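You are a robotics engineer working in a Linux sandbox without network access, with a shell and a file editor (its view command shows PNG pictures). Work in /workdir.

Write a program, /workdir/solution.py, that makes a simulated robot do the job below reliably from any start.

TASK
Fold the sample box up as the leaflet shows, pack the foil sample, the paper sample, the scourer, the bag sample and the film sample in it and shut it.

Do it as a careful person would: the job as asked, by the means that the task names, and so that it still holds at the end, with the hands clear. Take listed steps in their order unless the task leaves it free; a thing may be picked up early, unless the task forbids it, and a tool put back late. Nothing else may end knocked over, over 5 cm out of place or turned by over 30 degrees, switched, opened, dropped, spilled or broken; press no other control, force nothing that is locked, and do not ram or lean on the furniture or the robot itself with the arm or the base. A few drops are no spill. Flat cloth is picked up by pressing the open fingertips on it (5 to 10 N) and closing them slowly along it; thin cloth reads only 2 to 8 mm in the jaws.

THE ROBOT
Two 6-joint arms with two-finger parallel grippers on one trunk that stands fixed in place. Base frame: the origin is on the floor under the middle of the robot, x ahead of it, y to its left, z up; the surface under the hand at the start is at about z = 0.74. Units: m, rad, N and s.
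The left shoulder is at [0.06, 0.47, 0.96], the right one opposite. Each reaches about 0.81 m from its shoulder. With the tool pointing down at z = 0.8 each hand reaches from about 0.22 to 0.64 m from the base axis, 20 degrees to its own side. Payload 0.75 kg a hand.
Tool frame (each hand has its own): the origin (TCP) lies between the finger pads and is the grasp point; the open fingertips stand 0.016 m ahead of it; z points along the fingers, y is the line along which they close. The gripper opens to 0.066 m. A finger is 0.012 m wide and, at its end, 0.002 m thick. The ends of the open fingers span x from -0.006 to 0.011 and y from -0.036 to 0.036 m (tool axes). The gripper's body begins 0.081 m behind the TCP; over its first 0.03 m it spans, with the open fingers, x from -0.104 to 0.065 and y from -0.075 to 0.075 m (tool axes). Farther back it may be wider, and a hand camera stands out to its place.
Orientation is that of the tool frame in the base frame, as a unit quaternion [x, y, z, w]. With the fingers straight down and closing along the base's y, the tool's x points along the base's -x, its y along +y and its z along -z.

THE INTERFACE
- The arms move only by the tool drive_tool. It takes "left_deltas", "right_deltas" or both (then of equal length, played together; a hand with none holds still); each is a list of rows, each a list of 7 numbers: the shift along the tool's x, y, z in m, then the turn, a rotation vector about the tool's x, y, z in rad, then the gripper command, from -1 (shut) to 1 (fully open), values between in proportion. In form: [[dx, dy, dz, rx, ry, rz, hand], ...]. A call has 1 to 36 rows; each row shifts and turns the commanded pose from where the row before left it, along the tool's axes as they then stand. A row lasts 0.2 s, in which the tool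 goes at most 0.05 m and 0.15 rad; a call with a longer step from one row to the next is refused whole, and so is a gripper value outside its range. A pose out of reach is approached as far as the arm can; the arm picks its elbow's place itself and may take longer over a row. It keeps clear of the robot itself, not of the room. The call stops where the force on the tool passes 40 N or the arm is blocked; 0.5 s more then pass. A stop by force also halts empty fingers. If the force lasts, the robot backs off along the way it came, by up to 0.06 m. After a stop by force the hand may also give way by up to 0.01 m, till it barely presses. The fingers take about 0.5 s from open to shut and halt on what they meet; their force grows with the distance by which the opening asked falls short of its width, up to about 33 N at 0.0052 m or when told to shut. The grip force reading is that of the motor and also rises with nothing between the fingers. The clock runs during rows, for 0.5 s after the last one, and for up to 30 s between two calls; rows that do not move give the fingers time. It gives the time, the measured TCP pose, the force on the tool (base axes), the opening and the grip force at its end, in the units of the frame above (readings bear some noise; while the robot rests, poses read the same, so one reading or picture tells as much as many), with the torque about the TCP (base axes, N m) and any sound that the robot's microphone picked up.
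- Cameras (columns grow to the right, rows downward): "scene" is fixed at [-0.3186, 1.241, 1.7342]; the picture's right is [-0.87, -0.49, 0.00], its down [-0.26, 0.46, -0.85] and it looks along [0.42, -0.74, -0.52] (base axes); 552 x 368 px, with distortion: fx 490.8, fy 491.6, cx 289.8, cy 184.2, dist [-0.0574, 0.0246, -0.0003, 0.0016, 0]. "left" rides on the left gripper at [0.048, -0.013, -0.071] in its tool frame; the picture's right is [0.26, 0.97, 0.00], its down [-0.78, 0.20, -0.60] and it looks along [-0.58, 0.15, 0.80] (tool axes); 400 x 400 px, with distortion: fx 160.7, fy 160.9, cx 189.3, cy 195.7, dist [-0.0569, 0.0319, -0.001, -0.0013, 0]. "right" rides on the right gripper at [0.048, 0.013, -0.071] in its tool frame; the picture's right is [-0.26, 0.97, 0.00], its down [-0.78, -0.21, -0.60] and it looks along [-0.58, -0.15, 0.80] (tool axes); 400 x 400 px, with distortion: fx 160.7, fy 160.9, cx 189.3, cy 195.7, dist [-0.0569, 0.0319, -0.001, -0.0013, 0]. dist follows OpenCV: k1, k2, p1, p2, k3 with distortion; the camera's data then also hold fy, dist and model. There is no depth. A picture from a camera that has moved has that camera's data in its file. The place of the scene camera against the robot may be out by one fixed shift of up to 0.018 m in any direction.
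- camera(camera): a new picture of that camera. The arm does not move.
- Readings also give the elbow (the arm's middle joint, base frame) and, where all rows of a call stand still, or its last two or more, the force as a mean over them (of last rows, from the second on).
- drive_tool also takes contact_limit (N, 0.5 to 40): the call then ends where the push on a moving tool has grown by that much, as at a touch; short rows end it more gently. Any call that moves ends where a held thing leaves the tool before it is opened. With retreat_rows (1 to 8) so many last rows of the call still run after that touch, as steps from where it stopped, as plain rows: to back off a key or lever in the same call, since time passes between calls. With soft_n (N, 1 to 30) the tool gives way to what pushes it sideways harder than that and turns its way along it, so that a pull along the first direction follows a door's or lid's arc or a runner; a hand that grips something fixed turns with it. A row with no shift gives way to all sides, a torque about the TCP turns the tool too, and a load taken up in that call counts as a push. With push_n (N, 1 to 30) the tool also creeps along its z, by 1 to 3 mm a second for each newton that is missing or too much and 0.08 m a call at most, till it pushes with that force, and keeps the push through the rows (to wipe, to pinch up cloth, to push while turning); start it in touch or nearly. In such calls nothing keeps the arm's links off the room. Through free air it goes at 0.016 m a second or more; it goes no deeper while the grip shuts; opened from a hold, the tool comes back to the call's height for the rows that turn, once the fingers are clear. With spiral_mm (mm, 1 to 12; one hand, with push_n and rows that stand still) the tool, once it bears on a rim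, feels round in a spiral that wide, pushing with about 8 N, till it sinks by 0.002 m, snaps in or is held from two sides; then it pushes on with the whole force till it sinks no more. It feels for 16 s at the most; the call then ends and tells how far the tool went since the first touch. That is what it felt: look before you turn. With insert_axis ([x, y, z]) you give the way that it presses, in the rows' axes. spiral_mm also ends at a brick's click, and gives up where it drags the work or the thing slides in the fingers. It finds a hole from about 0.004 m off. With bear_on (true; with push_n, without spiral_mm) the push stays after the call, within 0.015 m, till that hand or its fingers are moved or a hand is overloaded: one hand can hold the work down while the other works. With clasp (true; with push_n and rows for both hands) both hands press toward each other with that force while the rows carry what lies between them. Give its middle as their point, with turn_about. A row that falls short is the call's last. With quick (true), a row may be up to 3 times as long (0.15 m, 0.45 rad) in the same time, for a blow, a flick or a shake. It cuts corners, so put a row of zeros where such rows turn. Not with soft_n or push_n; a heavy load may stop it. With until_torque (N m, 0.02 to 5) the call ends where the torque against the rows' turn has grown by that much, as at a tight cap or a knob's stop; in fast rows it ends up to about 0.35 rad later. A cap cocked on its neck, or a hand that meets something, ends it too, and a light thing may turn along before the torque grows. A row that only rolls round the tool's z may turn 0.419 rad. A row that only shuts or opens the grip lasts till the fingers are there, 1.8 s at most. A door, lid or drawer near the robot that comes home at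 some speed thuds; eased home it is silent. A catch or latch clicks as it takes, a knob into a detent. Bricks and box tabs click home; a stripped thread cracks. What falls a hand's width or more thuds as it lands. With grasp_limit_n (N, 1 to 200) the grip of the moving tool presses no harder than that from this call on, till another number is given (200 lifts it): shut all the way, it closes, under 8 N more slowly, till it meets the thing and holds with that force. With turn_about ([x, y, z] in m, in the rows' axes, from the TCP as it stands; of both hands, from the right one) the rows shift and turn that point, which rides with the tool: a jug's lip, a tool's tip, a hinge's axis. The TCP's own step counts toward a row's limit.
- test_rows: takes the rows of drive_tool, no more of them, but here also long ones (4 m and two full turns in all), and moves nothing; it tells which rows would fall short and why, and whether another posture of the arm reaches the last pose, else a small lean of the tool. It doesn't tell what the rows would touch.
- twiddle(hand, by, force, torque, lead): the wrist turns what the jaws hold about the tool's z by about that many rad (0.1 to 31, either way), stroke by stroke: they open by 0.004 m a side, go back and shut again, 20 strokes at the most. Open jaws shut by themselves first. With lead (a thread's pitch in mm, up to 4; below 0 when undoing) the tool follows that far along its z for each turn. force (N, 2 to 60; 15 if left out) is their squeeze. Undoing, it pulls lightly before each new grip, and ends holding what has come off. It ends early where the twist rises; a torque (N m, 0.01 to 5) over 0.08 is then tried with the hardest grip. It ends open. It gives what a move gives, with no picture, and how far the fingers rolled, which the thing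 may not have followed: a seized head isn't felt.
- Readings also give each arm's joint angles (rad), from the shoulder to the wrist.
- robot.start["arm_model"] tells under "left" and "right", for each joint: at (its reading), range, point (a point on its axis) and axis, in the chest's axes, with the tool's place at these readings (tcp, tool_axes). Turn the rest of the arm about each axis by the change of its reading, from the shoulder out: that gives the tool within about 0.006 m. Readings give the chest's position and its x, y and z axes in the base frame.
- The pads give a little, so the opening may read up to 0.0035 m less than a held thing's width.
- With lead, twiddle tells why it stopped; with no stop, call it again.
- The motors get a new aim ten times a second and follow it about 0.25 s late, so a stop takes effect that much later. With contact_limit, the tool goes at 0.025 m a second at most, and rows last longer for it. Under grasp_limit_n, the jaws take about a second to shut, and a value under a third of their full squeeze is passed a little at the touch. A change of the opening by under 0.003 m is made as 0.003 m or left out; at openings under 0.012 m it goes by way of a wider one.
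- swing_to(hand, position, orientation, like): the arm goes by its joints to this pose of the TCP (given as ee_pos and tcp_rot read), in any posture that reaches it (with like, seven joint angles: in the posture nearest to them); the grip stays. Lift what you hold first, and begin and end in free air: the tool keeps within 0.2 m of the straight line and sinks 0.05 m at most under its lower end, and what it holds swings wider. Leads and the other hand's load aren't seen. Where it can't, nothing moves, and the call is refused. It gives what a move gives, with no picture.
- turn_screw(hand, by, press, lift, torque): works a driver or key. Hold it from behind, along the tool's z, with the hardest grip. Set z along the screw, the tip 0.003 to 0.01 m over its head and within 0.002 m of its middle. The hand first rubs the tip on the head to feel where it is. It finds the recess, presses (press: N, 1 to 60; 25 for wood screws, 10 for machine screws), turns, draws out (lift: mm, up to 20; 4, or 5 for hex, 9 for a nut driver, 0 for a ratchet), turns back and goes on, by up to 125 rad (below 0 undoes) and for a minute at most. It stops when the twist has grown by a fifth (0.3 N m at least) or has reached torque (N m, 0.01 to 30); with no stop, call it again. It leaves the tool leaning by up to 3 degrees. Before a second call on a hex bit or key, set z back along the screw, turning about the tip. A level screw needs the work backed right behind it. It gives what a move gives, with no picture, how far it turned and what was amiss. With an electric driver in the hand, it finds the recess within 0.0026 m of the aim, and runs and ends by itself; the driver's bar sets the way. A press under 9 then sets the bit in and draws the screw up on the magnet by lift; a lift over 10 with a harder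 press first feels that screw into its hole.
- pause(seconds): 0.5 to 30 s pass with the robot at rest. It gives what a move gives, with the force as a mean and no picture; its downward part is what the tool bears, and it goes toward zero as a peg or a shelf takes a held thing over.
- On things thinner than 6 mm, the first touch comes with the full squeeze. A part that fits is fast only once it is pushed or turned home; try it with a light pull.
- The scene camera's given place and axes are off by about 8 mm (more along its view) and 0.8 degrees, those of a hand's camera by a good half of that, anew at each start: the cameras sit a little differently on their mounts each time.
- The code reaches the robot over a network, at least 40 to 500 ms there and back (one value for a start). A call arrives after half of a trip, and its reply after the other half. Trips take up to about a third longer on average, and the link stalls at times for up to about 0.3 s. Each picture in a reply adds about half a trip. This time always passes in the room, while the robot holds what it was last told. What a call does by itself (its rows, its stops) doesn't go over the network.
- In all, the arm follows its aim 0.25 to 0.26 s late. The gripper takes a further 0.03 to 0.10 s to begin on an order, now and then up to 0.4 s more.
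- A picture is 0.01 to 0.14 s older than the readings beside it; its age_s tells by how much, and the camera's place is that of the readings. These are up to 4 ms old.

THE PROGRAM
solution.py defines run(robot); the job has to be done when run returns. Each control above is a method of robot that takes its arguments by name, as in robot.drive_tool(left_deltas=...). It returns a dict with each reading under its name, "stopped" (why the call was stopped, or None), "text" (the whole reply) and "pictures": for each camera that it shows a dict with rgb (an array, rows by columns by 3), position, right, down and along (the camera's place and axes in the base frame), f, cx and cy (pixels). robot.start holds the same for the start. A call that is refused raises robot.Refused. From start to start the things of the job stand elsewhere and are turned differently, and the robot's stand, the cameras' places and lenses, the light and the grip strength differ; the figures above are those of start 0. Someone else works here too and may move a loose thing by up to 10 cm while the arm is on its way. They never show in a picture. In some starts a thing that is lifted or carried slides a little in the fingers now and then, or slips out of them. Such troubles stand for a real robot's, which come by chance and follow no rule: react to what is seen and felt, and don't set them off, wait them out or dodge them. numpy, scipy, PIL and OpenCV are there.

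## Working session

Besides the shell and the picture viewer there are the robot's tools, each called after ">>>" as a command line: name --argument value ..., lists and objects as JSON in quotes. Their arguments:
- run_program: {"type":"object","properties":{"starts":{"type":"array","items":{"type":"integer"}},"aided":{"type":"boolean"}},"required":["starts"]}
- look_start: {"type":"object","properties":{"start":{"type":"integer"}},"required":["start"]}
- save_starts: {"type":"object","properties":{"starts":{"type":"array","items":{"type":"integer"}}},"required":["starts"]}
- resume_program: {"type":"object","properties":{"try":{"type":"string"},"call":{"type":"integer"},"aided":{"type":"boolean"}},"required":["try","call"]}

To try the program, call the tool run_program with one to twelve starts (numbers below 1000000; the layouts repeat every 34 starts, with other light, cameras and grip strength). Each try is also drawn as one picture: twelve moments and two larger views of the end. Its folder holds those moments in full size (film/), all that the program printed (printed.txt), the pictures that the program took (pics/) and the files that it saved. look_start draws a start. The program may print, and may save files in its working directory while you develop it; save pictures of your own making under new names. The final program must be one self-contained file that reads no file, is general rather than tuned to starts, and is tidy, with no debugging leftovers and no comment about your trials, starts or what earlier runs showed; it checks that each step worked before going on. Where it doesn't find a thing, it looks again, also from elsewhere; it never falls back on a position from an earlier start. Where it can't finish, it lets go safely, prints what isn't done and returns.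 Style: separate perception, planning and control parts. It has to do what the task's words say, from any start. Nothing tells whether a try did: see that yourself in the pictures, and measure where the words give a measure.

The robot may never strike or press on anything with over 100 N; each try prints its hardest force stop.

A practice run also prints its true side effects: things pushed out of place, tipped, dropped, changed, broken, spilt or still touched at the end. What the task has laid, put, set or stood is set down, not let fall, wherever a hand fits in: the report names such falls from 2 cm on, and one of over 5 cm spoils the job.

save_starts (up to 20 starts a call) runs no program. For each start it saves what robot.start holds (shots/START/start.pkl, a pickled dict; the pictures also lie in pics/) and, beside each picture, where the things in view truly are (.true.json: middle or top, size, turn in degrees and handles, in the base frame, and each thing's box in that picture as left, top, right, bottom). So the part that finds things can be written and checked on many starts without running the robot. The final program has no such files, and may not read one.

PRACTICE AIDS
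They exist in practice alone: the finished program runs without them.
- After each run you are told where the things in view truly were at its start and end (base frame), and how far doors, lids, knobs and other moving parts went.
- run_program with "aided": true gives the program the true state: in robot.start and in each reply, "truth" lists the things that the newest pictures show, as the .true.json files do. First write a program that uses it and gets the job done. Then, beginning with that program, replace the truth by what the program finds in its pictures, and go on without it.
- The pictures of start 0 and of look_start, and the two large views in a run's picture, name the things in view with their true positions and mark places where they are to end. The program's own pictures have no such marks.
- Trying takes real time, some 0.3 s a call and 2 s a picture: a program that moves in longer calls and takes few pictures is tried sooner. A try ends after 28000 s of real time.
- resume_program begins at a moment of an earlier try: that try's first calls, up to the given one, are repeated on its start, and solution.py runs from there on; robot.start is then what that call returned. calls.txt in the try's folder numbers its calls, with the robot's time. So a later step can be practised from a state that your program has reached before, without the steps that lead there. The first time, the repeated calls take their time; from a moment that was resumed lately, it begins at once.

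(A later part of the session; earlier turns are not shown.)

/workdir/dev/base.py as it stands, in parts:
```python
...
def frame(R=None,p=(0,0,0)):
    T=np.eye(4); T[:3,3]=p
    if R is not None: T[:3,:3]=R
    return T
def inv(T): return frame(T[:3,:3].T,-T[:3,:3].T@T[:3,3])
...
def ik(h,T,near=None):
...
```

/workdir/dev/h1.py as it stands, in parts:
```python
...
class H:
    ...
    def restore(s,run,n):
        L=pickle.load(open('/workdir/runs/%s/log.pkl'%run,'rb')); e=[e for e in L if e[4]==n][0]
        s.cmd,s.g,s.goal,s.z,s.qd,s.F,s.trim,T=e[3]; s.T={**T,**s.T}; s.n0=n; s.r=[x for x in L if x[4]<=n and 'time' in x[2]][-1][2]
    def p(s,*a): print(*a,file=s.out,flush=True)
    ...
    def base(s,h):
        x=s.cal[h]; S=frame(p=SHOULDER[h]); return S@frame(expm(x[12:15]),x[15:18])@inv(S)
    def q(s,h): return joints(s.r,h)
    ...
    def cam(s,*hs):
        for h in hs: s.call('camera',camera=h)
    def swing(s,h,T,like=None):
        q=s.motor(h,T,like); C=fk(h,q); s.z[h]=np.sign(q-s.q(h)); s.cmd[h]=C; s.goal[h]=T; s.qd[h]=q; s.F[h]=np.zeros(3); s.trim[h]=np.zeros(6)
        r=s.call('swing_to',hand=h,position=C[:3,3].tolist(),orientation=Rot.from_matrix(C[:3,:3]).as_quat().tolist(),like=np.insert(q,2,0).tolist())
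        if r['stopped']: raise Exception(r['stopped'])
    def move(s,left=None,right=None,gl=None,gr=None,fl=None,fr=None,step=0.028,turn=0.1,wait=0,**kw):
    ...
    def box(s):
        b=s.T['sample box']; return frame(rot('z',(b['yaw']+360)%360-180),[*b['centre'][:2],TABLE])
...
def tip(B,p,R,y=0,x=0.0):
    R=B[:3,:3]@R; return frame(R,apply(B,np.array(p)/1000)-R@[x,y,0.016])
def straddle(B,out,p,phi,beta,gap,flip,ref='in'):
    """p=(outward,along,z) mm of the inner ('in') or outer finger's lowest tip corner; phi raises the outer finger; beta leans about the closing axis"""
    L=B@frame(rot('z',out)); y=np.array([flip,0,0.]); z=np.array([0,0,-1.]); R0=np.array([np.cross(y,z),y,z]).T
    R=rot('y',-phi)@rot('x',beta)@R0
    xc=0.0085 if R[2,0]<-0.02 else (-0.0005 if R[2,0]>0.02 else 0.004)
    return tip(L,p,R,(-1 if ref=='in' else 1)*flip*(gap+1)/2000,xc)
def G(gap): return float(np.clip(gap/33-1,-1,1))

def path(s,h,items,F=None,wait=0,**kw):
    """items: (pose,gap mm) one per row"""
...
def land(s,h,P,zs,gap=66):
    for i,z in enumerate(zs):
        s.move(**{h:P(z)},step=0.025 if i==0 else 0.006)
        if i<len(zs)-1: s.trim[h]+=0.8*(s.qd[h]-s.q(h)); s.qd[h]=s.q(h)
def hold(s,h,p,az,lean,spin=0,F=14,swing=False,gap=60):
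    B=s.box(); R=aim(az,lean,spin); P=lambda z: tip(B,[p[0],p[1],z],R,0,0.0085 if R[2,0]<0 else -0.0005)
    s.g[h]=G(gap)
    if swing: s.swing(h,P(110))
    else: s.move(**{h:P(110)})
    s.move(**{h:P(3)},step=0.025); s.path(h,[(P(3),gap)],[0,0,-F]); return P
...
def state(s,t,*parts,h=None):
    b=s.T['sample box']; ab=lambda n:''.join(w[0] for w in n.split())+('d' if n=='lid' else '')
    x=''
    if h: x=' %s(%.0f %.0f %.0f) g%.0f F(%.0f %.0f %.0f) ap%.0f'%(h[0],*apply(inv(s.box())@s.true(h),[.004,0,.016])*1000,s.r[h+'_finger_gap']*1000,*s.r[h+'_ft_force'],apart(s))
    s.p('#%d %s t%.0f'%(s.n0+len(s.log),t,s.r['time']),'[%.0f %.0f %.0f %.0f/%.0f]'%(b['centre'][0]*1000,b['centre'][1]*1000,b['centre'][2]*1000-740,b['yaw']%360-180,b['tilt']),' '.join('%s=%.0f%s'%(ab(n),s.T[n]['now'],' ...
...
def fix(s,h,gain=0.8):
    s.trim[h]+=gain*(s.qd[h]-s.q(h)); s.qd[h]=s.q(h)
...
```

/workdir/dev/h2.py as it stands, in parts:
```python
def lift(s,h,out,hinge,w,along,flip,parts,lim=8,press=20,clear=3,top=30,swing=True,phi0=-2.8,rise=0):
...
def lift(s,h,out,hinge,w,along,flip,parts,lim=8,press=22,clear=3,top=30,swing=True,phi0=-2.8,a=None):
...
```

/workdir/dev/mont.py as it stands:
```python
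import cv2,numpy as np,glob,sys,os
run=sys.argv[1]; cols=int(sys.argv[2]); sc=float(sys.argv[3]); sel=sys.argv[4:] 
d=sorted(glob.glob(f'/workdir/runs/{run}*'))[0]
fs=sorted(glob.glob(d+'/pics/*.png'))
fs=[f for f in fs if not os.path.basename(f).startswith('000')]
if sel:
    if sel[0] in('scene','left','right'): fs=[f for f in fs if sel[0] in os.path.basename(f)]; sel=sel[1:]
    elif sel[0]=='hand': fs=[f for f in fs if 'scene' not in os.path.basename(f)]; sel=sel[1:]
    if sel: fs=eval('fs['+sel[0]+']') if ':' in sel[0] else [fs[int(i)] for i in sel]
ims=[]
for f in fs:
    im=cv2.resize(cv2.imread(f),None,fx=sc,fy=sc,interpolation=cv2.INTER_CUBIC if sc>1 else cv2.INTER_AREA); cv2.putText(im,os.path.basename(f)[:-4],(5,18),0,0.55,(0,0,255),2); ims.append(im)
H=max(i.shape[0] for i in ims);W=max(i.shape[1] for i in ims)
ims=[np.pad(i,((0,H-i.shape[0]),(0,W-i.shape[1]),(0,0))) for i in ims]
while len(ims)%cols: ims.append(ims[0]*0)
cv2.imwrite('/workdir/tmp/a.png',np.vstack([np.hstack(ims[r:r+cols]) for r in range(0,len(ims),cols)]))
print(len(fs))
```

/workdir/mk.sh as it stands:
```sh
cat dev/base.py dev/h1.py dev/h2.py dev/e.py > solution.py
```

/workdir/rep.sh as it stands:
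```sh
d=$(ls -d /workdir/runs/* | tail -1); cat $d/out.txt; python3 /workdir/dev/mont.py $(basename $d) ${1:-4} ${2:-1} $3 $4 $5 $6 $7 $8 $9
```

```bash
cd /workdir; cat >> dev/h2.py <<'EOF'
FP=['front wall','wall top','inner wall']
def sweep_iw(s,h='left',X=0,pre=5):
    B=s.box(); th=np.radians(sum(s.T[p]['now'] for p in FP)); s.trim[h]*=0; s.g[h]=1; w=52.7
    def Q(u,z,phi=-5): return straddle(B,90,[151+u,X,z],phi,0,66,1,'out')
    r=lambda t: state(s,t,*FP,h=h)
    z0=max(w*np.sin(th)-13,2)
    s.move(**{h:Q(w+8,70)})
    land(s,h,lambda z:Q(w+8,z),(25,z0))
    s.move(**{h:[Q(w*np.cos(th)-pre,z0)]+[Q(w*np.cos(t)-pre,max(z0,w*np.sin(t)-13)) for t in np.radians([25,35,45]) if t>th]},step=0.008); r('45')
    s.move(**{h:[Q(18,25,3)]},step=0.008); r('70')
    s.move(**{h:[Q(2,25,10)]},step=0.008); r('90')
    fix(s,h,0.5); s.move(**{h:[Q(-12,24,14)]},step=0.008); r('105')
    s.move(**{h:[Q(-22,24,8),Q(-31,20,2)]},step=0.01); r('140')
    for i in range(2): fix(s,h); s.move(**{h:Q(-35,15,0)},step=0.01); r('end')
    s.trim[h]*=0; s.move(**{h:[Q(-22,38),Q(8,42),Q(14,75)]},step=0.025); r('off')
EOF
cat > dev/e.py <<'EOF'
def exp(s):
    s.restore('049_start8',146); s.cam('scene'); h='left'
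    for i in range(2):
        lift(s,'left',90,151,52.7,0,1,FP,top=42,swing=i==0,a=3,lim=9)
        if s.T[FP[2]]['now']>13: break
    s.move(left=frame(p=[0,0.06,0.03])@s.goal['left'])
    hold(s,'right',(0,-55),90,28,spin=180,swing=True,F=20,gap=4)
    state(s,'held',*FP)
    sweep_iw(s); s.cam('scene')
EOF
sh mk.sh; python3 dev/dry.py 049_start8 146; tail -12 tmp/dry/out.txt | cut -c1-200
```

```text
dry ok 56
#160 A6.2 | g41.7/0 A11.1 | 15: g60.0/0 A0.3 0/0/-0 F9 | 30: g60.0/0 A-2.3 0/0/-0 F9 | 42: g60.0/0 A-3.9 0/0/-0 F9 t19 [420 35 2 -3/0] fw=0 wt=0 iw=-0
#172 A7.0 | g41.7/0 A11.8 | 15: g60.0/0 A0.8 0/0/-0 F9 | 30: g60.0/0 A-1.9 0/0/-0 F9 | 42: g60.0/0 A-3.4 0/0/-0 F9 t35 [420 35 2 -3/0] fw=0 wt=0 iw=-0
#176 held t41 [420 35 2 -3/0] fw=0 wt=0 iw=-0
#180 45 t47 [420 35 2 -3/0] fw=0 wt=0 iw=-0 l(10 144 49) g66 F(-1 -0 -9) ap124
#181 70 t48 [420 35 2 -3/0] fw=0 wt=0 iw=-0 l(4 134 27) g66 F(-1 -0 -9) ap88
#182 90 t50 [420 35 2 -3/0] fw=0 wt=0 iw=-0 l(4 118 24) g66 F(-1 -0 -9) ap59
#183 105 t51 [420 35 2 -3/0] fw=0 wt=0 iw=-0 l(2 106 18) g66 F(-1 -0 -9) ap38
#184 140 t52 [420 35 2 -3/0] fw=0 wt=0 iw=-0 l(6 84 38) g66 F(-1 -0 -9) ap52
#185 end t53 [420 35 2 -3/0] fw=0 wt=0 iw=-0 l(-5 88 -2) g66 F(-1 -0 -9) ap41
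#186 end t54 [420 35 2 -3/0] fw=0 wt=0 iw=-0 l(6 76 34) g66 F(-1 -0 -9) ap47
#187 off t56 [420 35 2 -3/0] fw=0 wt=0 iw=-0 l(9 128 101) g66 F(-1 -0 -9) ap118
```

>>> resume_program --try "runs/049_start8" --call 146 --aided true

```text
start 8: the program ran to its end; ended at 270 s after 25 calls; force stops 1, the hardest at 40 N; side effects: trial box is still touched; trial box inner is still touched; picture: runs/054_start8/film.png
truly, at the start (base frame, m): sample box middle [0.435, 0.021, 0.741], turned -179.0 degrees; foil sample middle [0.352, 0.297, 0.751], turned -5.0 degrees; sample box inside top [0.435, 0.019, 0.743], turned -179.0 degrees; paper sample middle [0.37, 0.386, 0.751], turned -163.0 degrees; scourer middle [0.618, -0.522, 0.751], turned 153.0 degrees; bag sample middle [0.338, -0.469, 0.753], turned 20.0 degrees; film sample middle [0.549, -0.414, 0.753], turned 32.0 degrees; sample box lid flap middle [0.439, -0.315, 0.741], turned to 0.0 degrees (shut 90.0, open 0.0); sample box lid middle [0.437, -0.208, 0.741], turned to 0.0 degrees (shut 90.0, open 0.0); sample box left lid wing middle [0.563, -0.21, 0.741], turned to 0.0 degrees (shut 90.0, open 0.0); sample box right lid wing middle [0.311, -0.213, 0.741], turned to 0.0 degrees (shut 90.0, open 0.0); sample box right side middle [0.298, 0.019, 0.741], turned to 0.0 degrees (shut 90.0, open 0.0); sample box right front ear middle [0.297, 0.134, 0.741], turned to -0.0 degrees (shut 90.0, open 0.0); sample box back wall middle [0.436, -0.096, 0.741], turned to -0.0 degrees (shut 90.0, open 0.0); sample box front wall middle [0.433, 0.137, 0.741], turned to -0.0 degrees (shut 90.0, open 0.0); sample box right back ear middle [0.3, -0.096, 0.741], turned to 0.0 degrees (shut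 90.0, open 0.0)
truly, at the end (base frame, m): sample box middle [0.43, 0.03, 0.741], turned 175.0 degrees; foil sample middle [0.352, 0.297, 0.751], turned -5.0 degrees; sample box inside top [0.43, 0.028, 0.743], turned 175.0 degrees; paper sample middle [0.37, 0.386, 0.751], turned -163.0 degrees; scourer middle [0.618, -0.522, 0.751], turned 153.0 degrees; film sample middle [0.549, -0.414, 0.753], turned 32.0 degrees; sample box inner wall middle [0.445, 0.199, 0.764], turned to 31.5 degrees (shut 90.0, open 0.0); sample box wall top middle [0.443, 0.177, 0.745], turned to 8.9 degrees (shut 90.0, open 0.0); sample box front wall middle [0.44, 0.146, 0.743], turned to 2.9 degrees (shut 90.0, open 0.0); sample box back wall middle [0.419, -0.087, 0.742], turned to 0.0 degrees (shut 90.0, open 0.0); sample box right back ear middle [0.329, -0.052, 0.778], turned to 80.5 degrees (shut 90.0, open 0.0); sample box left back ear middle [0.509, -0.069, 0.775], turned to 79.5 degrees (shut 90.0, open 0.0); sample box left front ear middle [0.526, 0.113, 0.775], turned to 78.5 degrees (shut 90.0, open 0.0); sample box right front ear middle [0.345, 0.128, 0.778], turned to 81.2 degrees (shut 90.0, open 0.0); sample box right side middle [0.31, 0.041, 0.767], turned to 67.1 degrees (shut 90.0, open 0.0); sample box left side middle [0.545, 0.019, 0.768], turned to 75.8 degrees (shut 90.0, open 0.0)
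truly, parts that move: sample box lid flap turns from 90 (shut) to 0 (open) degrees: 0 at the start, 0 to 0 on the way, 0 at the end; sample box lid turns from 90 (shut) to 0 (open) degrees: 0 at the start, 0 to 0 on the way, -0 at the end; sample box left lid wing turns from 90 (shut) to 0 (open) degrees: 0 at the start, 0 to 0 on the way, 0 at the end; sample box right lid wing turns from 90 (shut) to 0 (open) degrees: 0 at the start, 0 to 0 on the way, 0 at the end; sample box right side turns from 90 (shut) to 0 (open) degrees: 0 at the start, 0 to 67.1 on the way, 67.1 at the end; sample box right front ear turns from 90 (shut) to 0 (open) degrees: -0 at the start, -0 to 81.3 on the way, 81.2 at the end; sample box back wall turns from 90 (shut) to 0 (open) degrees: -0 at the start, -0 to 0.1 on the way, 0 at the end; sample box front wall turns from 90 (shut) to 0 (open) degrees: -0 at the start, -0.1 to 2.9 on the way, 2.9 at the end
```

```bash
cd /workdir; cat runs/054_start8/out.txt
```

```text
#158 A-4.2 | g54.3/8 A-4.4 | 15: g53.7/8 A-4.3 -0/6/12 F20 | 30: g53.2/7 A-4.5 -0/10/23 F24 | 42: g51.3/7 A-3.1 -0/8/36 F21 t251 [419 36 2 -3/0] fw=0 wt=-0 iw=13
#162 held t258 [424 37 1 -3/0] fw=0 wt=-0 iw=13
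#166 45 t265 [425 37 1 -3/0] fw=1 wt=7 iw=26 l(-1 160 25) g66 F(-3 9 -8) ap118
#167 70 t267 [426 34 1 -4/0] fw=-0 wt=8 iw=32 l(1 157 24) g66 F(-18 27 10) ap98
STOP stopped in row 4 (left hand): the force on the tool passed its limit at 40 N (the readings are from after the stop); the commanded pose is now the measured one []
EXC force
```

```bash
cd /workdir; cat >> dev/h2.py <<'EOF'
def sweep_iw(s,h='left',X=0,pre=10):
    B=s.box(); th=np.radians(sum(s.T[p]['now'] for p in FP)); s.trim[h]*=0; s.g[h]=1; w=52.7
    def Q(u,z,phi=-5): return straddle(B,90,[151+u,X,z],phi,0,66,1,'out')
    r=lambda t: state(s,t,*FP,h=h)
    z0=max(w*np.sin(th)-11,2)
    s.move(**{h:Q(w+8,70)})
    land(s,h,lambda z:Q(w+8,z),(25,z0))
    A=lambda t: Q(w*np.cos(np.radians(t))-pre,max(z0,w*np.sin(np.radians(t))-9))
    s.move(**{h:[Q(w*np.cos(th)-pre+2,z0)]+[A(t) for t in (25,35,45) if t>np.degrees(th)]},step=0.008); r('45')
    s.move(**{h:[A(55),A(65)]},step=0.008); r('65')
    s.move(**{h:[Q(-2,38,5)]},step=0.008); r('80')
    s.move(**{h:[Q(-14,35,14)]},step=0.008); r('100')
    s.move(**{h:[Q(-24,28,14)]},step=0.008); r('120')
    s.move(**{h:[Q(-32,20,4)]},step=0.01); r('140')
    for i in range(2): fix(s,h); s.move(**{h:Q(-35,15,0)},step=0.01); r('end')
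    s.trim[h]*=0; s.move(**{h:[Q(-22,38),Q(8,42),Q(14,75)]},step=0.025); r('off')
EOF
cat > dev/e.py <<'EOF'
def exp(s):
    s.restore('054_start8',162); s.cam('scene'); h='left'
    sweep_iw(s); s.cam('scene')
EOF
sh mk.sh; python3 dev/dry.py 054_start8 162
```

```text
dry ok 16
```

>>> resume_program --try "runs/054_start8" --call 162 --aided true

```text
start 8: the program ran to its end; ended at 279 s after 14 calls; force stops 0; side effects: trial box is still touched; picture: runs/055_start8/film.png
truly, at the start (base frame, m): sample box middle [0.435, 0.021, 0.741], turned -179.0 degrees; foil sample middle [0.352, 0.297, 0.751], turned -5.0 degrees; sample box inside top [0.435, 0.019, 0.743], turned -179.0 degrees; paper sample middle [0.37, 0.386, 0.751], turned -163.0 degrees; scourer middle [0.618, -0.522, 0.751], turned 153.0 degrees; bag sample middle [0.338, -0.469, 0.753], turned 20.0 degrees; film sample middle [0.549, -0.414, 0.753], turned 32.0 degrees; sample box lid flap middle [0.439, -0.315, 0.741], turned to 0.0 degrees (shut 90.0, open 0.0); sample box lid middle [0.437, -0.208, 0.741], turned to 0.0 degrees (shut 90.0, open 0.0); sample box left lid wing middle [0.563, -0.21, 0.741], turned to 0.0 degrees (shut 90.0, open 0.0); sample box right lid wing middle [0.311, -0.213, 0.741], turned to 0.0 degrees (shut 90.0, open 0.0); sample box right side middle [0.298, 0.019, 0.741], turned to 0.0 degrees (shut 90.0, open 0.0); sample box right front ear middle [0.297, 0.134, 0.741], turned to -0.0 degrees (shut 90.0, open 0.0); sample box back wall middle [0.436, -0.096, 0.741], turned to -0.0 degrees (shut 90.0, open 0.0); sample box front wall middle [0.433, 0.137, 0.741], turned to -0.0 degrees (shut 90.0, open 0.0); sample box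 right back ear middle [0.3, -0.096, 0.741], turned to 0.0 degrees (shut 90.0, open 0.0)
truly, at the end (base frame, m): sample box middle [0.425, 0.036, 0.741], turned 177.0 degrees; foil sample middle [0.352, 0.297, 0.751], turned -5.0 degrees; sample box inside top [0.425, 0.034, 0.743], turned 177.0 degrees; paper sample middle [0.37, 0.386, 0.751], turned -163.0 degrees; scourer middle [0.618, -0.522, 0.751], turned 153.0 degrees; bag sample middle [0.338, -0.469, 0.753], turned 20.0 degrees; film sample middle [0.549, -0.414, 0.753], turned 32.0 degrees; sample box back wall middle [0.418, -0.081, 0.741], turned to 0.0 degrees (shut 90.0, open 0.0); sample box inner wall middle [0.434, 0.19, 0.769], turned to 81.0 degrees (shut 90.0, open 0.0); sample box right back ear middle [0.327, -0.049, 0.778], turned to 80.5 degrees (shut 90.0, open 0.0); sample box front wall middle [0.432, 0.152, 0.742], turned to 0.6 degrees (shut 90.0, open 0.0); sample box left back ear middle [0.507, -0.06, 0.775], turned to 79.5 degrees (shut 90.0, open 0.0); sample box left front ear middle [0.518, 0.122, 0.775], turned to 78.9 degrees (shut 90.0, open 0.0); sample box right front ear middle [0.337, 0.131, 0.778], turned to 81.2 degrees (shut 90.0, open 0.0); sample box right side middle [0.305, 0.043, 0.767], turned to 67.1 degrees (shut 90.0, open 0.0); sample box left side middle [0.54, 0.029, 0.768], turned to 75.8 degrees (shut 90.0, open 0.0)
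truly, parts that move: sample box lid flap turns from 90 (shut) to 0 (open) degrees: 0 at the start, 0 to 0 on the way, 0 at the end; sample box lid turns from 90 (shut) to 0 (open) degrees: 0 at the start, 0 to 0 on the way, -0 at the end; sample box left lid wing turns from 90 (shut) to 0 (open) degrees: 0 at the start, 0 to 0 on the way, 0 at the end; sample box right lid wing turns from 90 (shut) to 0 (open) degrees: 0 at the start, 0 to 0 on the way, 0 at the end; sample box right side turns from 90 (shut) to 0 (open) degrees: 0 at the start, 0 to 67.1 on the way, 67.1 at the end; sample box right front ear turns from 90 (shut) to 0 (open) degrees: -0 at the start, -0 to 81.3 on the way, 81.2 at the end; sample box back wall turns from 90 (shut) to 0 (open) degrees: -0 at the start, -0 to 0.1 on the way, 0 at the end; sample box front wall turns from 90 (shut) to 0 (open) degrees: -0 at the start, -0.1 to 4.3 on the way, 0.6 at the end
```

```bash
cd /workdir; cat runs/055_start8/out.txt
```

```text
#167 45 t266 [425 36 1 -3/0] fw=1 wt=10 iw=31 l(-2 156 27) g66 F(-3 9 -7) ap113
#168 65 t268 [425 36 1 -3/0] fw=4 wt=14 iw=45 l(1 138 41) g66 F(-14 16 4) ap100
#169 80 t269 [425 36 1 -3/0] fw=2 wt=14 iw=69 l(2 123 35) g66 F(-15 17 5) ap64
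#170 100 t271 [425 36 1 -3/0] fw=1 wt=12 iw=89 l(2 111 29) g66 F(-13 18 4) ap37
#171 120 t272 [425 36 1 -3/0] fw=-0 wt=10 iw=113 l(1 100 22) g66 F(-15 18 7) ap25
#172 140 t274 [425 36 1 -3/0] fw=-0 wt=10 iw=134 l(2 90 20) g66 F(16 -14 -3) ap31
#173 end t275 [425 36 1 -3/0] fw=-0 wt=10 iw=149 l(2 85 16) g66 F(18 -13 -3) ap35
#174 end t276 [425 36 1 -3/0] fw=-0 wt=8 iw=151 l(-1 85 15) g66 F(-5 9 2) ap35
#175 off t278 [425 36 1 -3/0] fw=1 wt=1 iw=81 l(-0 132 79) g66 F(6 -6 -7) ap104
```

```bash
cd /workdir; cat >> dev/h2.py <<'EOF'
RP=FP+['left side','right side','left front ear','right front ear']
def mid(B,y,X,z,phi,flip=1): return straddle(B,90,[y,X,z],phi,0,-1,flip)
def hoist(s,h='left',X=0,top=58):
    B=s.box(); s.trim[h]*=0; r=lambda t: state(s,t,*FP,h=h)
    def Q(f,e,d=30):
        f,ee=np.radians(f),np.radians(e); return mid(B,89+62*np.cos(f)+d*np.cos(ee),X,1.5+62*np.sin(f)+d*np.sin(ee),e-90)
    s.g[h]=G(40); s.move(**{h:Q(0,85,70)}); s.move(**{h:Q(0,85,36)}); fix(s,h); s.path(h,[(Q(0,85),0)],wait=5,grasp_limit_n=12); r('grip')
    s.move(**{h:[Q(f,85+f*.4) for f in np.linspace(0,top,6)[1:]]},step=0.015); r('up')
    s.path(h,[(Q(top*.5,100),0),(Q(top*.5,100),66)],wait=2); r('off')
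def roll(s,h='left',X=0):
    B=s.box(); r=lambda t: state(s,t,*RP,h=h)
    Q=lambda y,z,phi=-40,g=66: (straddle(B,90,[y,X,z],phi,0,g,1,'out'),g)
    f=np.radians(s.T['front wall']['now']); s.trim[h]*=0; s.g[h]=1
    def W(a,pre=4):
        a=np.radians(a); E=np.array([89+62*np.cos(a)+2*np.sin(a),1.5+62*np.sin(a)-2*np.cos(a)])-17*np.array([np.sin(np.radians(40)),np.cos(np.radians(40))])
        F=np.array([89+45*np.cos(a)+2*np.sin(a),1.5+45*np.sin(a)-2*np.cos(a)]); p=E if a<np.radians(50) else F
        return p[0]-pre,max(p[1],2)
    f=np.degrees(f); y0,z0=W(f,-14)
    s.move(left=[Q(y0+12,90,-20)[0],Q(y0+5,z0+14)[0],Q(y0,z0)[0]]); fix(s,h); r('down')
    s.move(left=[Q(*W(a))[0] for a in (f,35,48,60,72) if a>=f],step=0.008); r('70')
    fix(s,h,.8); s.move(left=[Q(*W(80,0))[0],Q(*W(85,0))[0]],step=0.006); r('85')
    fix(s,h,.6); s.move(left=[Q(92.5,45)[0]],step=0.006); r('88'); s.cam('scene')
    s.path(h,[Q(92.5,45,p,g) for p,g in ((-40,56),(-40,50),(-35,47),(-30,45),(-24,44),(-18,43),(-12,42))]); r('A1')
    fix(s,h,.6); s.path(h,[Q(92.5,z,p,g) for z,p,g in ((45,-6,41),(44,0,40),(38,0,38),(32,0,35))]); r('A2'); s.cam('scene')
    fix(s,h,.6); s.path(h,[Q(92,z,0,g) for z,g in ((28,31),(25,27),(22,22))],wait=2,grasp_limit_n=20); r('A3'); s.cam('scene')
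    s.path(h,[(Q(91,20,0,12)[0],0)],wait=5,grasp_limit_n=33); r('pinch'); s.p([l for l in s.r['text'].split('\n') if not l.startswith(('left','right','chest'))])
    s.path(h,[(s.goal[h],30)],wait=3); r('open'); s.cam('scene')
EOF
cat > dev/e.py <<'EOF'
def exp(s):
    s.restore('055_start8',175); s.cam('scene'); h='left'
    hoist(s); roll(s)
EOF
sh mk.sh; python3 dev/dry.py 055_start8 175
```

```text
dry ok 23
```

>>> resume_program --try "runs/055_start8" --call 175 --aided true

```text
start 8: the program ran to its end; ended at 303 s after 16 calls; force stops 1, the hardest at 40 N; side effects: trial box inner is still touched; picture: runs/056_start8/film.png
truly, at the start (base frame, m): sample box middle [0.435, 0.021, 0.741], turned -179.0 degrees; foil sample middle [0.352, 0.297, 0.751], turned -5.0 degrees; sample box inside top [0.435, 0.019, 0.743], turned -179.0 degrees; paper sample middle [0.37, 0.386, 0.751], turned -163.0 degrees; scourer middle [0.618, -0.522, 0.751], turned 153.0 degrees; bag sample middle [0.338, -0.469, 0.753], turned 20.0 degrees; film sample middle [0.549, -0.414, 0.753], turned 32.0 degrees; sample box lid flap middle [0.439, -0.315, 0.741], turned to 0.0 degrees (shut 90.0, open 0.0); sample box lid middle [0.437, -0.208, 0.741], turned to 0.0 degrees (shut 90.0, open 0.0); sample box left lid wing middle [0.563, -0.21, 0.741], turned to 0.0 degrees (shut 90.0, open 0.0); sample box right lid wing middle [0.311, -0.213, 0.741], turned to 0.0 degrees (shut 90.0, open 0.0); sample box right side middle [0.298, 0.019, 0.741], turned to 0.0 degrees (shut 90.0, open 0.0); sample box right front ear middle [0.297, 0.134, 0.741], turned to -0.0 degrees (shut 90.0, open 0.0); sample box back wall middle [0.436, -0.096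, 0.741], turned to -0.0 degrees (shut 90.0, open 0.0); sample box front wall middle [0.433, 0.137, 0.741], turned to -0.0 degrees (shut 90.0, open 0.0); sample box right back ear middle [0.3, -0.096, 0.741], turned to 0.0 degrees (shut 90.0, open 0.0)
truly, at the end (base frame, m): sample box middle [0.425, 0.035, 0.741], turned 177.0 degrees; foil sample middle [0.352, 0.297, 0.751], turned -5.0 degrees; sample box inside top [0.425, 0.033, 0.743], turned 177.0 degrees; paper sample middle [0.37, 0.386, 0.751], turned -163.0 degrees; scourer middle [0.618, -0.522, 0.751], turned 153.0 degrees; film sample middle [0.549, -0.414, 0.753], turned 32.0 degrees; sample box inner wall middle [0.429, 0.093, 0.808], turned to 73.8 degrees (shut 90.0, open 0.0); sample box wall top middle [0.431, 0.12, 0.8], turned to 3.4 degrees (shut 90.0, open 0.0); sample box back wall middle [0.418, -0.082, 0.742], turned to 0.0 degrees (shut 90.0, open 0.0); sample box front wall middle [0.431, 0.122, 0.769], turned to 93.1 degrees (shut 90.0, open 0.0); sample box right back ear middle [0.329, -0.05, 0.777], turned to 80.5 degrees (shut 90.0, open 0.0); sample box left back ear middle [0.507, -0.062, 0.775], turned to 79.5 degrees (shut 90.0, open 0.0); sample box right front ear middle [0.338, 0.115, 0.776], turned to 111.4 degrees (shut 90.0, open 0.0); sample box right side middle [0.308, 0.042, 0.768], turned to 71.0 degrees (shut 90.0, open 0.0); sample box left side middle [0.541, 0.028, 0.768], turned to 75.6 degrees (shut 90.0, open 0.0); sample box lid middle [0.411, -0.193, 0.742], turned to -0.0 degrees (shut 90.0, open 0.0)
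truly, parts that move: sample box lid flap turns from 90 (shut) to 0 (open) degrees: 0 at the start, 0 to 0 on the way, 0 at the end; sample box lid turns from 90 (shut) to 0 (open) degrees: 0 at the start, 0 to 0 on the way, -0 at the end; sample box left lid wing turns from 90 (shut) to 0 (open) degrees: 0 at the start, 0 to 0 on the way, 0 at the end; sample box right lid wing turns from 90 (shut) to 0 (open) degrees: 0 at the start, 0 to 0 on the way, 0 at the end; sample box right side turns from 90 (shut) to 0 (open) degrees: 0 at the start, 0 to 71 on the way, 71 at the end; sample box right front ear turns from 90 (shut) to 0 (open) degrees: -0 at the start, -0 to 111.5 on the way, 111.4 at the end; sample box back wall turns from 90 (shut) to 0 (open) degrees: -0 at the start, -0 to 1.3 on the way, 0 at the end; sample box front wall turns from 90 (shut) to 0 (open) degrees: -0 at the start, -0 to 93.2 on the way, 93.1 at the end
```

```bash
cd /workdir; sh rep.sh 3 1 scene
```

```text
#179 grip t284 [425 36 1 -3/0] fw=1 wt=1 iw=81 l(0 154 32) g6 F(-13 9 5) ap115
#180 up t286 [425 36 3 -3/1] fw=46 wt=1 iw=62 l(0 118 78) g2 F(-16 21 -2) ap47
#181 off t288 [425 35 1 -3/0] fw=19 wt=1 iw=76 l(0 139 60) g66 F(17 -15 -5) ap77
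#182 down t291 [425 35 1 -3/0] fw=19 wt=1 iw=76 ls=76? rs=67 lfe=79 rfe=81 l(1 125 28) g66 F(-12 6 7) ap133
#183 70 t295 [425 35 1 -3/0] fw=64 wt=1 iw=76 ls=76? rs=67 lfe=81 rfe=81 l(-2 81 59) g66 F(-2 7 -9) ap83
#184 85 t296 [425 35 2 -3/0] fw=82 wt=1 iw=75 ls=76? rs=67 lfe=87 rfe=91 l(-1 70 66) g66 F(-14 12 -0) ap70
#185 88 t297 [425 35 1 -3/0] fw=86 wt=1 iw=74 ls=76? rs=67 lfe=88 rfe=97 l(0 67 67) g66 F(-18 12 4) ap68
#187 A1 t300 [425 35 1 -3/0] fw=92 wt=5 iw=69 ls=75 rs=70 lfe=98 rfe=108 l(3 64 69) g42 F(-15 15 15) ap56
STOP stopped in row 4 (left hand): the force on the tool passed its limit at 40 N (the readings are from after the stop); the commanded pose is now the measured one []
EXC force
3
```

View /workdir/tmp/a.png

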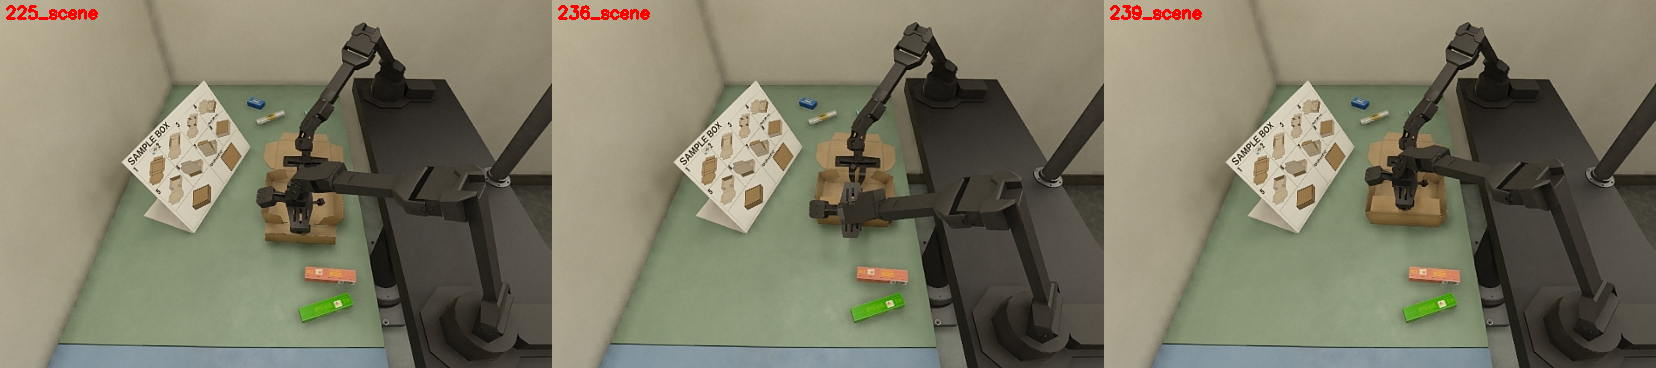

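```bash
cd /workdir; grep -l "rs=15[0-9]\|ls=15[0-9]\|rs=16\|ls=16" runs/*/out.txt; for r in $(grep -l "rs=15[0-9]\|ls=15[0-9]\|rs=16\|ls=16" runs/*/out.txt); do echo $r; cut -c1-170 $r | tail -14; done; echo; cut -c1-150 runs/048_start8/out.txt | head -50
```

```text
runs/047_start8/out.txt
runs/047_start8/out.txt
#104 60 hold(1 -1) t167 [419 32 1 -3/0] rs=46 rfe=1 l(-112 46 28) g66 F(-19 14 5) ap81
#105 140 hold(1 -1) t169 [420 32 1 -3/0] rs=136 rfe=-1 l(-46 46 35) g66 F(-19 14 6) ap29
#106 end hold(2 -2) t170 [420 31 1 -3/0] rs=144 rfe=-19 l(-40 46 30) g66 F(-20 18 19) ap28
#107 end hold(2 -2) t171 [420 31 1 -3/0] rs=151 rfe=-41 l(-38 46 26) g66 F(-18 17 20) ap29
#108 end hold(2 -2) t172 [420 31 1 -3/0] rs=158 rfe=-69 l(-36 46 21) g66 F(1 -1 15) ap30
#109 off hold(2 -2) t175 [420 31 1 -3/0] rs=86 rfe=-32 l(-91 47 87) g66 F(0 2 -9) ap65
#118 down t188 [420 32 2 -3/0] rfe=-34 rs=82 l(-104 130 13) g45 F(1 4 10) ap69
#119 90 t190 [420 32 1 -3/0] rfe=-33 rs=82 l(-43 86 9) g46 F(-12 11 5) ap5
#120 110 t191 [420 32 1 -3/0] rfe=-33 rs=82 l(-42 73 11) g46 F(-12 10 5) ap-7
#121 back t193 [420 32 1 -3/0] rfe=-33 rs=82 l(-96 138 11) g46 F(12 -7 -8) ap72
#122 90 t195 [420 32 1 -3/0] rfe=-112 rs=85 l(-95 86 10) g56 F(-10 13 5) ap27
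#123 130 t196 [420 32 1 -3/0] rfe=-140 rs=83 l(-106 57 9) g66 F(-12 18 6) ap19
#124 crimp t199 [430 23 1 -4/0] rfe=-140 rs=85 l(-120 56 6) g38 F(-18 21 10) ap24
#126 off t202 [432 21 1 -5/0] rfe=-101 rs=85 l(-115 113 100) g66 F(-2 -1 -10) ap90

#104 60 a39 t166 [419 32 1 -3/0] rs=47 rfe=1 l(-112 46 29) g66 F(-21 17 8) ap81
#105 140 a140 t168 [419 32 1 -3/0] rs=136 rfe=-2 l(-46 46 34) g66 F(-20 15 5) ap30
#106 end a142 t169 [419 32 1 -3/0] rs=138 rfe=-6 l(-44 46 33) g66 F(-22 16 5) ap28
#107 off a82 t171 [419 32 1 -3/0] rs=74 rfe=-1 l(-91 47 87) g66 F(-1 2 -10) ap64
#116 down t184 [421 34 1 -3/0] rfe=-1 rs=73 l(-111 127 10) g45 F(0 0 5) ap92
#117 90 t186 [421 34 1 -3/0] rfe=98 rs=77 l(-44 87 8) g45 F(-12 11 5) ap32
#118 110 t187 [421 34 1 -3/0] rfe=119 rs=75 l(-45 71 10) g45 F(-12 11 4) ap16
#119 back t189 [421 34 1 -3/0] rfe=59 rs=72 l(-99 138 12) g45 F(12 -6 -9) ap97
#120 90 t191 [421 34 1 -3/0] rfe=99 rs=72 l(-97 84 12) g56 F(-10 11 5) ap48
#121 130 t192 [421 34 1 -3/0] rfe=132 rs=68 l(-106 55 11) g66 F(-10 12 6) ap31
#122 crimp t195 [421 34 1 -3/0] rfe=152 rs=83 l(-99 47 12) g28 F(-7 7 6) ap21
#124 off t197 [421 34 1 -3/0] rfe=81 rs=83? l(-100 107 100) g66 F(-2 -0 -10) ap98
#133 down t211 [408 33 1 -1/0] rbe=1? rs=83? r(-109 -129 12) g44 F(-0 -1 5) ap104
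#134 90 t214 [408 33 1 -1/0] rbe=1? rs=83? r(-42 -88 10) g44 F(-12 -13 4) ap40
#135 110 t215 [408 33 1 -1/0] rbe=1? rs=83? r(-44 -73 11) g44 F(-11 -13 5) ap25
#136 back t217 [408 33 1 -1/0] rbe=1? rs=83? r(-98 -139 11) g44 F(10 10 -10) ap108
#137 90 t218 [408 33 1 -1/0] rbe=1? rs=83? r(-97 -84 10) g56 F(-9 -13 4) ap60
#138 130 t220 [408 33 1 -1/0] rbe=1? rs=83? r(-107 -55 11) g66 F(-9 -13 4) ap48
#139 crimp t222 [408 33 1 -1/0] rbe=1? rs=83? r(-98 -46 13) g23 F(-9 -11 6) ap36
#141 off t225 [408 33 1 -1/0] rbe=84 rs=91 r(-97 -105 100) g66 F(-2 -2 -9) ap105
#145 done t229 [409 33 2 -1/0] rs=74 rfe=63 rbe=84
```

```bash
cd /workdir; cat >> dev/h2.py <<'EOF'
def twist(s,h,sx,sy,part,side,rad=41,z=39,top=160,swing=True):
    B=s.box(); s.trim[h]*=0; r=lambda t: state(s,t,part,side,h=h)
    a0=s.T[part]['now']; t0=np.radians(s.T[side]['now'])
    def Q(a,z,flip,u=0):
        a=np.radians(a); d=np.array([-sx*np.sin(a),sy*np.cos(a),0]); x=flip*d; zz=np.array([0,0,-1.]); R=np.array([x,np.cross(zz,x),zz]).T
        return tip(B,np.array([sx*(109+u),sy*85.6,z])+rad*d,R,0,0.004)
    def worst(flip):
        qs=[ik(h,inv(s.base(h))@Q(a,z,flip)) for a in np.arange(a0,top,10)]
        if any(q is None for q in qs): return -1
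        q6=np.unwrap([q[5] for q in qs]); return 3.054-np.abs(q6-s.cal[h][5]).max()
    flip=1 if worst(1)>0.1 else -1; s.p('flip',flip,round(worst(1),2),round(worst(-1),2))
    u=z*np.cos(t0); s.g[h]=G(40)
    if swing: s.swing(h,Q(a0,90,flip,u))
    else: s.move(**{h:Q(a0,90,flip,u)})
    land(s,h,lambda zz:Q(a0,zz,flip,u),(62,z)); r('down')
    s.path(h,[(Q(a0,z,flip,u),0)],wait=4,grasp_limit_n=30); r('grip')
    for a1,a2 in ((a0,30),(30,90),(90,135),(135,top)):
        s.move(**{h:[Q(a,z,flip) for a in np.linspace(a1,a2,int((a2-a1)/7.5)+2)[1:]]},turn=0.14); r('%d'%a2)
        fix(s,h,0.5)
    s.move(**{h:[Q(a,z,flip) for a in np.linspace(top,90,10)[1:]]},turn=0.14); r('back')
    s.trim[h]*=0; s.path(h,[(Q(90,z,flip),30)],wait=2); s.move(**{h:Q(90,90,flip)}); r('off')
EOF
cat > dev/e.py <<'EOF'
def exp(s):
    s.restore('047_start8',109); s.cam('scene'); h='left'
    twist(s,'left',-1,1,'right front ear','right side'); s.cam('scene')
EOF
sh mk.sh; python3 dev/dry.py 047_start8 109; head -1 tmp/dry/out.txt
```

```text
flip -1 -0.28 -0.03Traceback (most recent call last):
  File "/workdir/dev/dry.py", line 34, in <module>
    m=Mock(); run(m); print('dry ok',round(m.t))
              ~~~^^^
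  File "<string>", line 159, in run
  File "<string>", line 454, in exp
  File "<string>", line 443, in twist
  File "<string>", line 109, in swing
  File "<string>", line 99, in motor
Exception: unreachable left [0.29  0.162 0.846] [0.925 0.278 1.95  0.007 0.909 3.01 ]
```

>>> resume_program --try "runs/047_start8" --call 109 --aided true

```text
start 8: the program ran to its end; ended at 176 s after 4 calls; force stops 0; side effects: trial box is still touched; picture: runs/057_start8/film.png
truly, at the start (base frame, m): sample box middle [0.435, 0.021, 0.741], turned -179.0 degrees; foil sample middle [0.352, 0.297, 0.751], turned -5.0 degrees; sample box inside top [0.435, 0.019, 0.743], turned -179.0 degrees; paper sample middle [0.37, 0.386, 0.751], turned -163.0 degrees; scourer middle [0.618, -0.522, 0.751], turned 153.0 degrees; bag sample middle [0.338, -0.469, 0.753], turned 20.0 degrees; film sample middle [0.549, -0.414, 0.753], turned 32.0 degrees; sample box lid flap middle [0.439, -0.315, 0.741], turned to 0.0 degrees (shut 90.0, open 0.0); sample box lid middle [0.437, -0.208, 0.741], turned to 0.0 degrees (shut 90.0, open 0.0); sample box left lid wing middle [0.563, -0.21, 0.741], turned to 0.0 degrees (shut 90.0, open 0.0); sample box right lid wing middle [0.311, -0.213, 0.741], turned to 0.0 degrees (shut 90.0, open 0.0); sample box right side middle [0.298, 0.019, 0.741], turned to 0.0 degrees (shut 90.0, open 0.0); sample box right front ear middle [0.297, 0.134, 0.741], turned to -0.0 degrees (shut 90.0, open 0.0); sample box back wall middle [0.436, -0.096, 0.741], turned to -0.0 degrees (shut 90.0, open 0.0); sample box front wall middle [0.433, 0.137, 0.741], turned to -0.0 degrees (shut 90.0, open 0.0); sample box right back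 ear middle [0.3, -0.096, 0.741], turned to 0.0 degrees (shut 90.0, open 0.0)
truly, at the end (base frame, m): sample box middle [0.42, 0.031, 0.741], turned 177.0 degrees; foil sample middle [0.352, 0.297, 0.751], turned -5.0 degrees; sample box inside top [0.42, 0.03, 0.743], turned 177.0 degrees; paper sample middle [0.37, 0.386, 0.751], turned -163.0 degrees; scourer middle [0.618, -0.522, 0.751], turned 153.0 degrees; bag sample middle [0.338, -0.469, 0.753], turned 20.0 degrees; film sample middle [0.549, -0.414, 0.753], turned 32.0 degrees; sample box left side middle [0.536, 0.025, 0.768], turned to 75.8 degrees (shut 90.0, open 0.0); sample box left back ear middle [0.503, -0.064, 0.775], turned to 79.6 degrees (shut 90.0, open 0.0); sample box right side middle [0.309, 0.038, 0.769], turned to 85.4 degrees (shut 90.0, open 0.0); sample box back wall middle [0.414, -0.085, 0.742], turned to 0.1 degrees (shut 90.0, open 0.0); sample box right front ear middle [0.3, 0.149, 0.768], turned to -32.5 degrees (shut 90.0, open 0.0); sample box left front ear middle [0.513, 0.118, 0.775], turned to 78.6 degrees (shut 90.0, open 0.0); sample box front wall middle [0.427, 0.148, 0.742], turned to 0.1 degrees (shut 90.0, open 0.0); sample box wall top middle [0.429, 0.179, 0.742], turned to 0.1 degrees (shut 90.0, open 0.0); sample box right back ear middle [0.287, -0.072, 0.768], turned to -32.5 degrees (shut 90.0, open 0.0)
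truly, parts that move: sample box lid flap turns from 90 (shut) to 0 (open) degrees: 0 at the start, -0.1 to 0 on the way, 0 at the end; sample box lid turns from 90 (shut) to 0 (open) degrees: 0 at the start, -1 to 0 on the way, 0 at the end; sample box left lid wing turns from 90 (shut) to 0 (open) degrees: 0 at the start, 0 to 0 on the way, 0 at the end; sample box right lid wing turns from 90 (shut) to 0 (open) degrees: 0 at the start, 0 to 0 on the way, 0 at the end; sample box right side turns from 90 (shut) to 0 (open) degrees: 0 at the start, 0 to 158.3 on the way, 85.4 at the end; sample box right front ear turns from 90 (shut) to 0 (open) degrees: -0 at the start, -68.8 to 6.4 on the way, -32.5 at the end; sample box back wall turns from 90 (shut) to 0 (open) degrees: -0 at the start, -0.1 to 1.5 on the way, 0.1 at the end; sample box front wall turns from 90 (shut) to 0 (open) degrees: -0 at the start, -0 to 6.8 on the way, 0.1 at the end
```

```bash
cd /workdir; cat runs/057_start8/out.txt
```

```text
flip -1 -0.28 -0.03
EXC unreachable left [0.29  0.162 0.846] [0.925 0.278 1.95  0.007 0.909 3.01 ]
```

```bash
cd /workdir; python3 - <<'EOF'
s=open('dev/h2.py').read()
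s=s.replace("""a=np.radians(a); d=np.array([-sx*np.sin(a),sy*np.cos(a),0]); x=flip*d; zz""","""D=lambda a: np.array([-sx*np.sin(np.radians(a)),sy*np.cos(np.radians(a)),0]); d=D(a); x=flip*D(max(a,-15)); zz""")
open('dev/h2.py','w').write(s)
EOF
sh mk.sh; python3 dev/dry.py 047_start8 109; head -1 tmp/dry/out.txt
```

```text
dry ok 19
flip -1 -0.28 0.27
```

>>> resume_program --try "runs/047_start8" --call 109 --aided true

```text
start 8: the program ran to its end; ended at 199 s after 13 calls; force stops 0; side effects: trial box is still touched; picture: runs/058_start8/film.png
truly, at the start (base frame, m): sample box middle [0.435, 0.021, 0.741], turned -179.0 degrees; foil sample middle [0.352, 0.297, 0.751], turned -5.0 degrees; sample box inside top [0.435, 0.019, 0.743], turned -179.0 degrees; paper sample middle [0.37, 0.386, 0.751], turned -163.0 degrees; scourer middle [0.618, -0.522, 0.751], turned 153.0 degrees; bag sample middle [0.338, -0.469, 0.753], turned 20.0 degrees; film sample middle [0.549, -0.414, 0.753], turned 32.0 degrees; sample box lid flap middle [0.439, -0.315, 0.741], turned to 0.0 degrees (shut 90.0, open 0.0); sample box lid middle [0.437, -0.208, 0.741], turned to 0.0 degrees (shut 90.0, open 0.0); sample box left lid wing middle [0.563, -0.21, 0.741], turned to 0.0 degrees (shut 90.0, open 0.0); sample box right lid wing middle [0.311, -0.213, 0.741], turned to 0.0 degrees (shut 90.0, open 0.0); sample box right side middle [0.298, 0.019, 0.741], turned to 0.0 degrees (shut 90.0, open 0.0); sample box right front ear middle [0.297, 0.134, 0.741], turned to -0.0 degrees (shut 90.0, open 0.0); sample box back wall middle [0.436, -0.096, 0.741], turned to -0.0 degrees (shut 90.0, open 0.0); sample box front wall middle [0.433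, 0.137, 0.741], turned to -0.0 degrees (shut 90.0, open 0.0); sample box right back ear middle [0.3, -0.096, 0.741], turned to 0.0 degrees (shut 90.0, open 0.0)
truly, at the end (base frame, m): sample box middle [0.419, 0.032, 0.741], turned 177.0 degrees; foil sample middle [0.352, 0.297, 0.751], turned -5.0 degrees; sample box inside top [0.419, 0.031, 0.743], turned 177.0 degrees; paper sample middle [0.37, 0.386, 0.751], turned -163.0 degrees; scourer middle [0.618, -0.522, 0.751], turned 153.0 degrees; bag sample middle [0.338, -0.469, 0.753], turned 20.0 degrees; film sample middle [0.549, -0.414, 0.753], turned 32.0 degrees; sample box left side middle [0.535, 0.026, 0.768], turned to 75.8 degrees (shut 90.0, open 0.0); sample box left back ear middle [0.502, -0.064, 0.775], turned to 79.6 degrees (shut 90.0, open 0.0); sample box right front ear middle [0.342, 0.126, 0.771], turned to 82.9 degrees (shut 90.0, open 0.0); sample box back wall middle [0.412, -0.084, 0.741], turned to 0.0 degrees (shut 90.0, open 0.0); sample box front wall middle [0.426, 0.149, 0.742], turned to 0.1 degrees (shut 90.0, open 0.0); sample box right side middle [0.308, 0.039, 0.769], turned to 85.9 degrees (shut 90.0, open 0.0); sample box left front ear middle [0.512, 0.119, 0.775], turned to 78.6 degrees (shut 90.0, open 0.0); sample box wall top middle [0.428, 0.18, 0.742], turned to 0.1 degrees (shut 90.0, open 0.0); sample box inner wall middle [0.429, 0.21, 0.742], turned to -0.0 degrees (shut 90.0, open 0.0)
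truly, parts that move: sample box lid flap turns from 90 (shut) to 0 (open) degrees: 0 at the start, 0 to 0 on the way, 0 at the end; sample box lid turns from 90 (shut) to 0 (open) degrees: 0 at the start, 0 to 0 on the way, 0 at the end; sample box left lid wing turns from 90 (shut) to 0 (open) degrees: 0 at the start, 0 to 0 on the way, 0 at the end; sample box right lid wing turns from 90 (shut) to 0 (open) degrees: 0 at the start, 0 to 0 on the way, 0 at the end; sample box right side turns from 90 (shut) to 0 (open) degrees: 0 at the start, 0 to 90.1 on the way, 85.9 at the end; sample box right front ear turns from 90 (shut) to 0 (open) degrees: -0 at the start, -32.5 to 159.4 on the way, 82.9 at the end; sample box back wall turns from 90 (shut) to 0 (open) degrees: -0 at the start, -0 to 0.1 on the way, 0 at the end; sample box front wall turns from 90 (shut) to 0 (open) degrees: -0 at the start, -0 to 0.1 on the way, 0.1 at the end
```

```bash
cd /workdir; cat runs/058_start8/out.txt
```

```text
flip -1 -0.28 0.27
#113 down t182 [420 31 1 -3/0] rfe=-32 rs=85 l(-133 121 40) g40 F(3 -3 6) ap129
#114 grip t184 [420 31 1 -3/0] rfe=-20 rs=83 l(-129 123 38) g3 F(2 2 6) ap129
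#115 30 t186 [419 31 1 -3/0] rfe=29 rs=90 l(-87 121 40) g2 F(-11 11 4) ap83
#116 90 t189 [419 31 1 -3/0] rfe=88 rs=90 l(-65 85 40) g2 F(-10 11 2) ap31
#117 135 t192 [419 31 1 -3/0] rfe=134 rs=89 l(-77 54 41) g2 F(-7 8 3) ap6
#118 160 t193 [419 32 1 -3/0] rfe=159 rs=89 l(-94 43 41) g2 F(13 -21 -4) ap42
#119 back t196 [419 32 1 -3/0] rfe=89 rs=89 l(-65 85 41) g2 F(14 -16 -3) ap28
#121 off t199 [419 32 1 -3/0] rfe=83 rs=86 l(-66 86 88) g30 F(-1 2 -8) ap44
```

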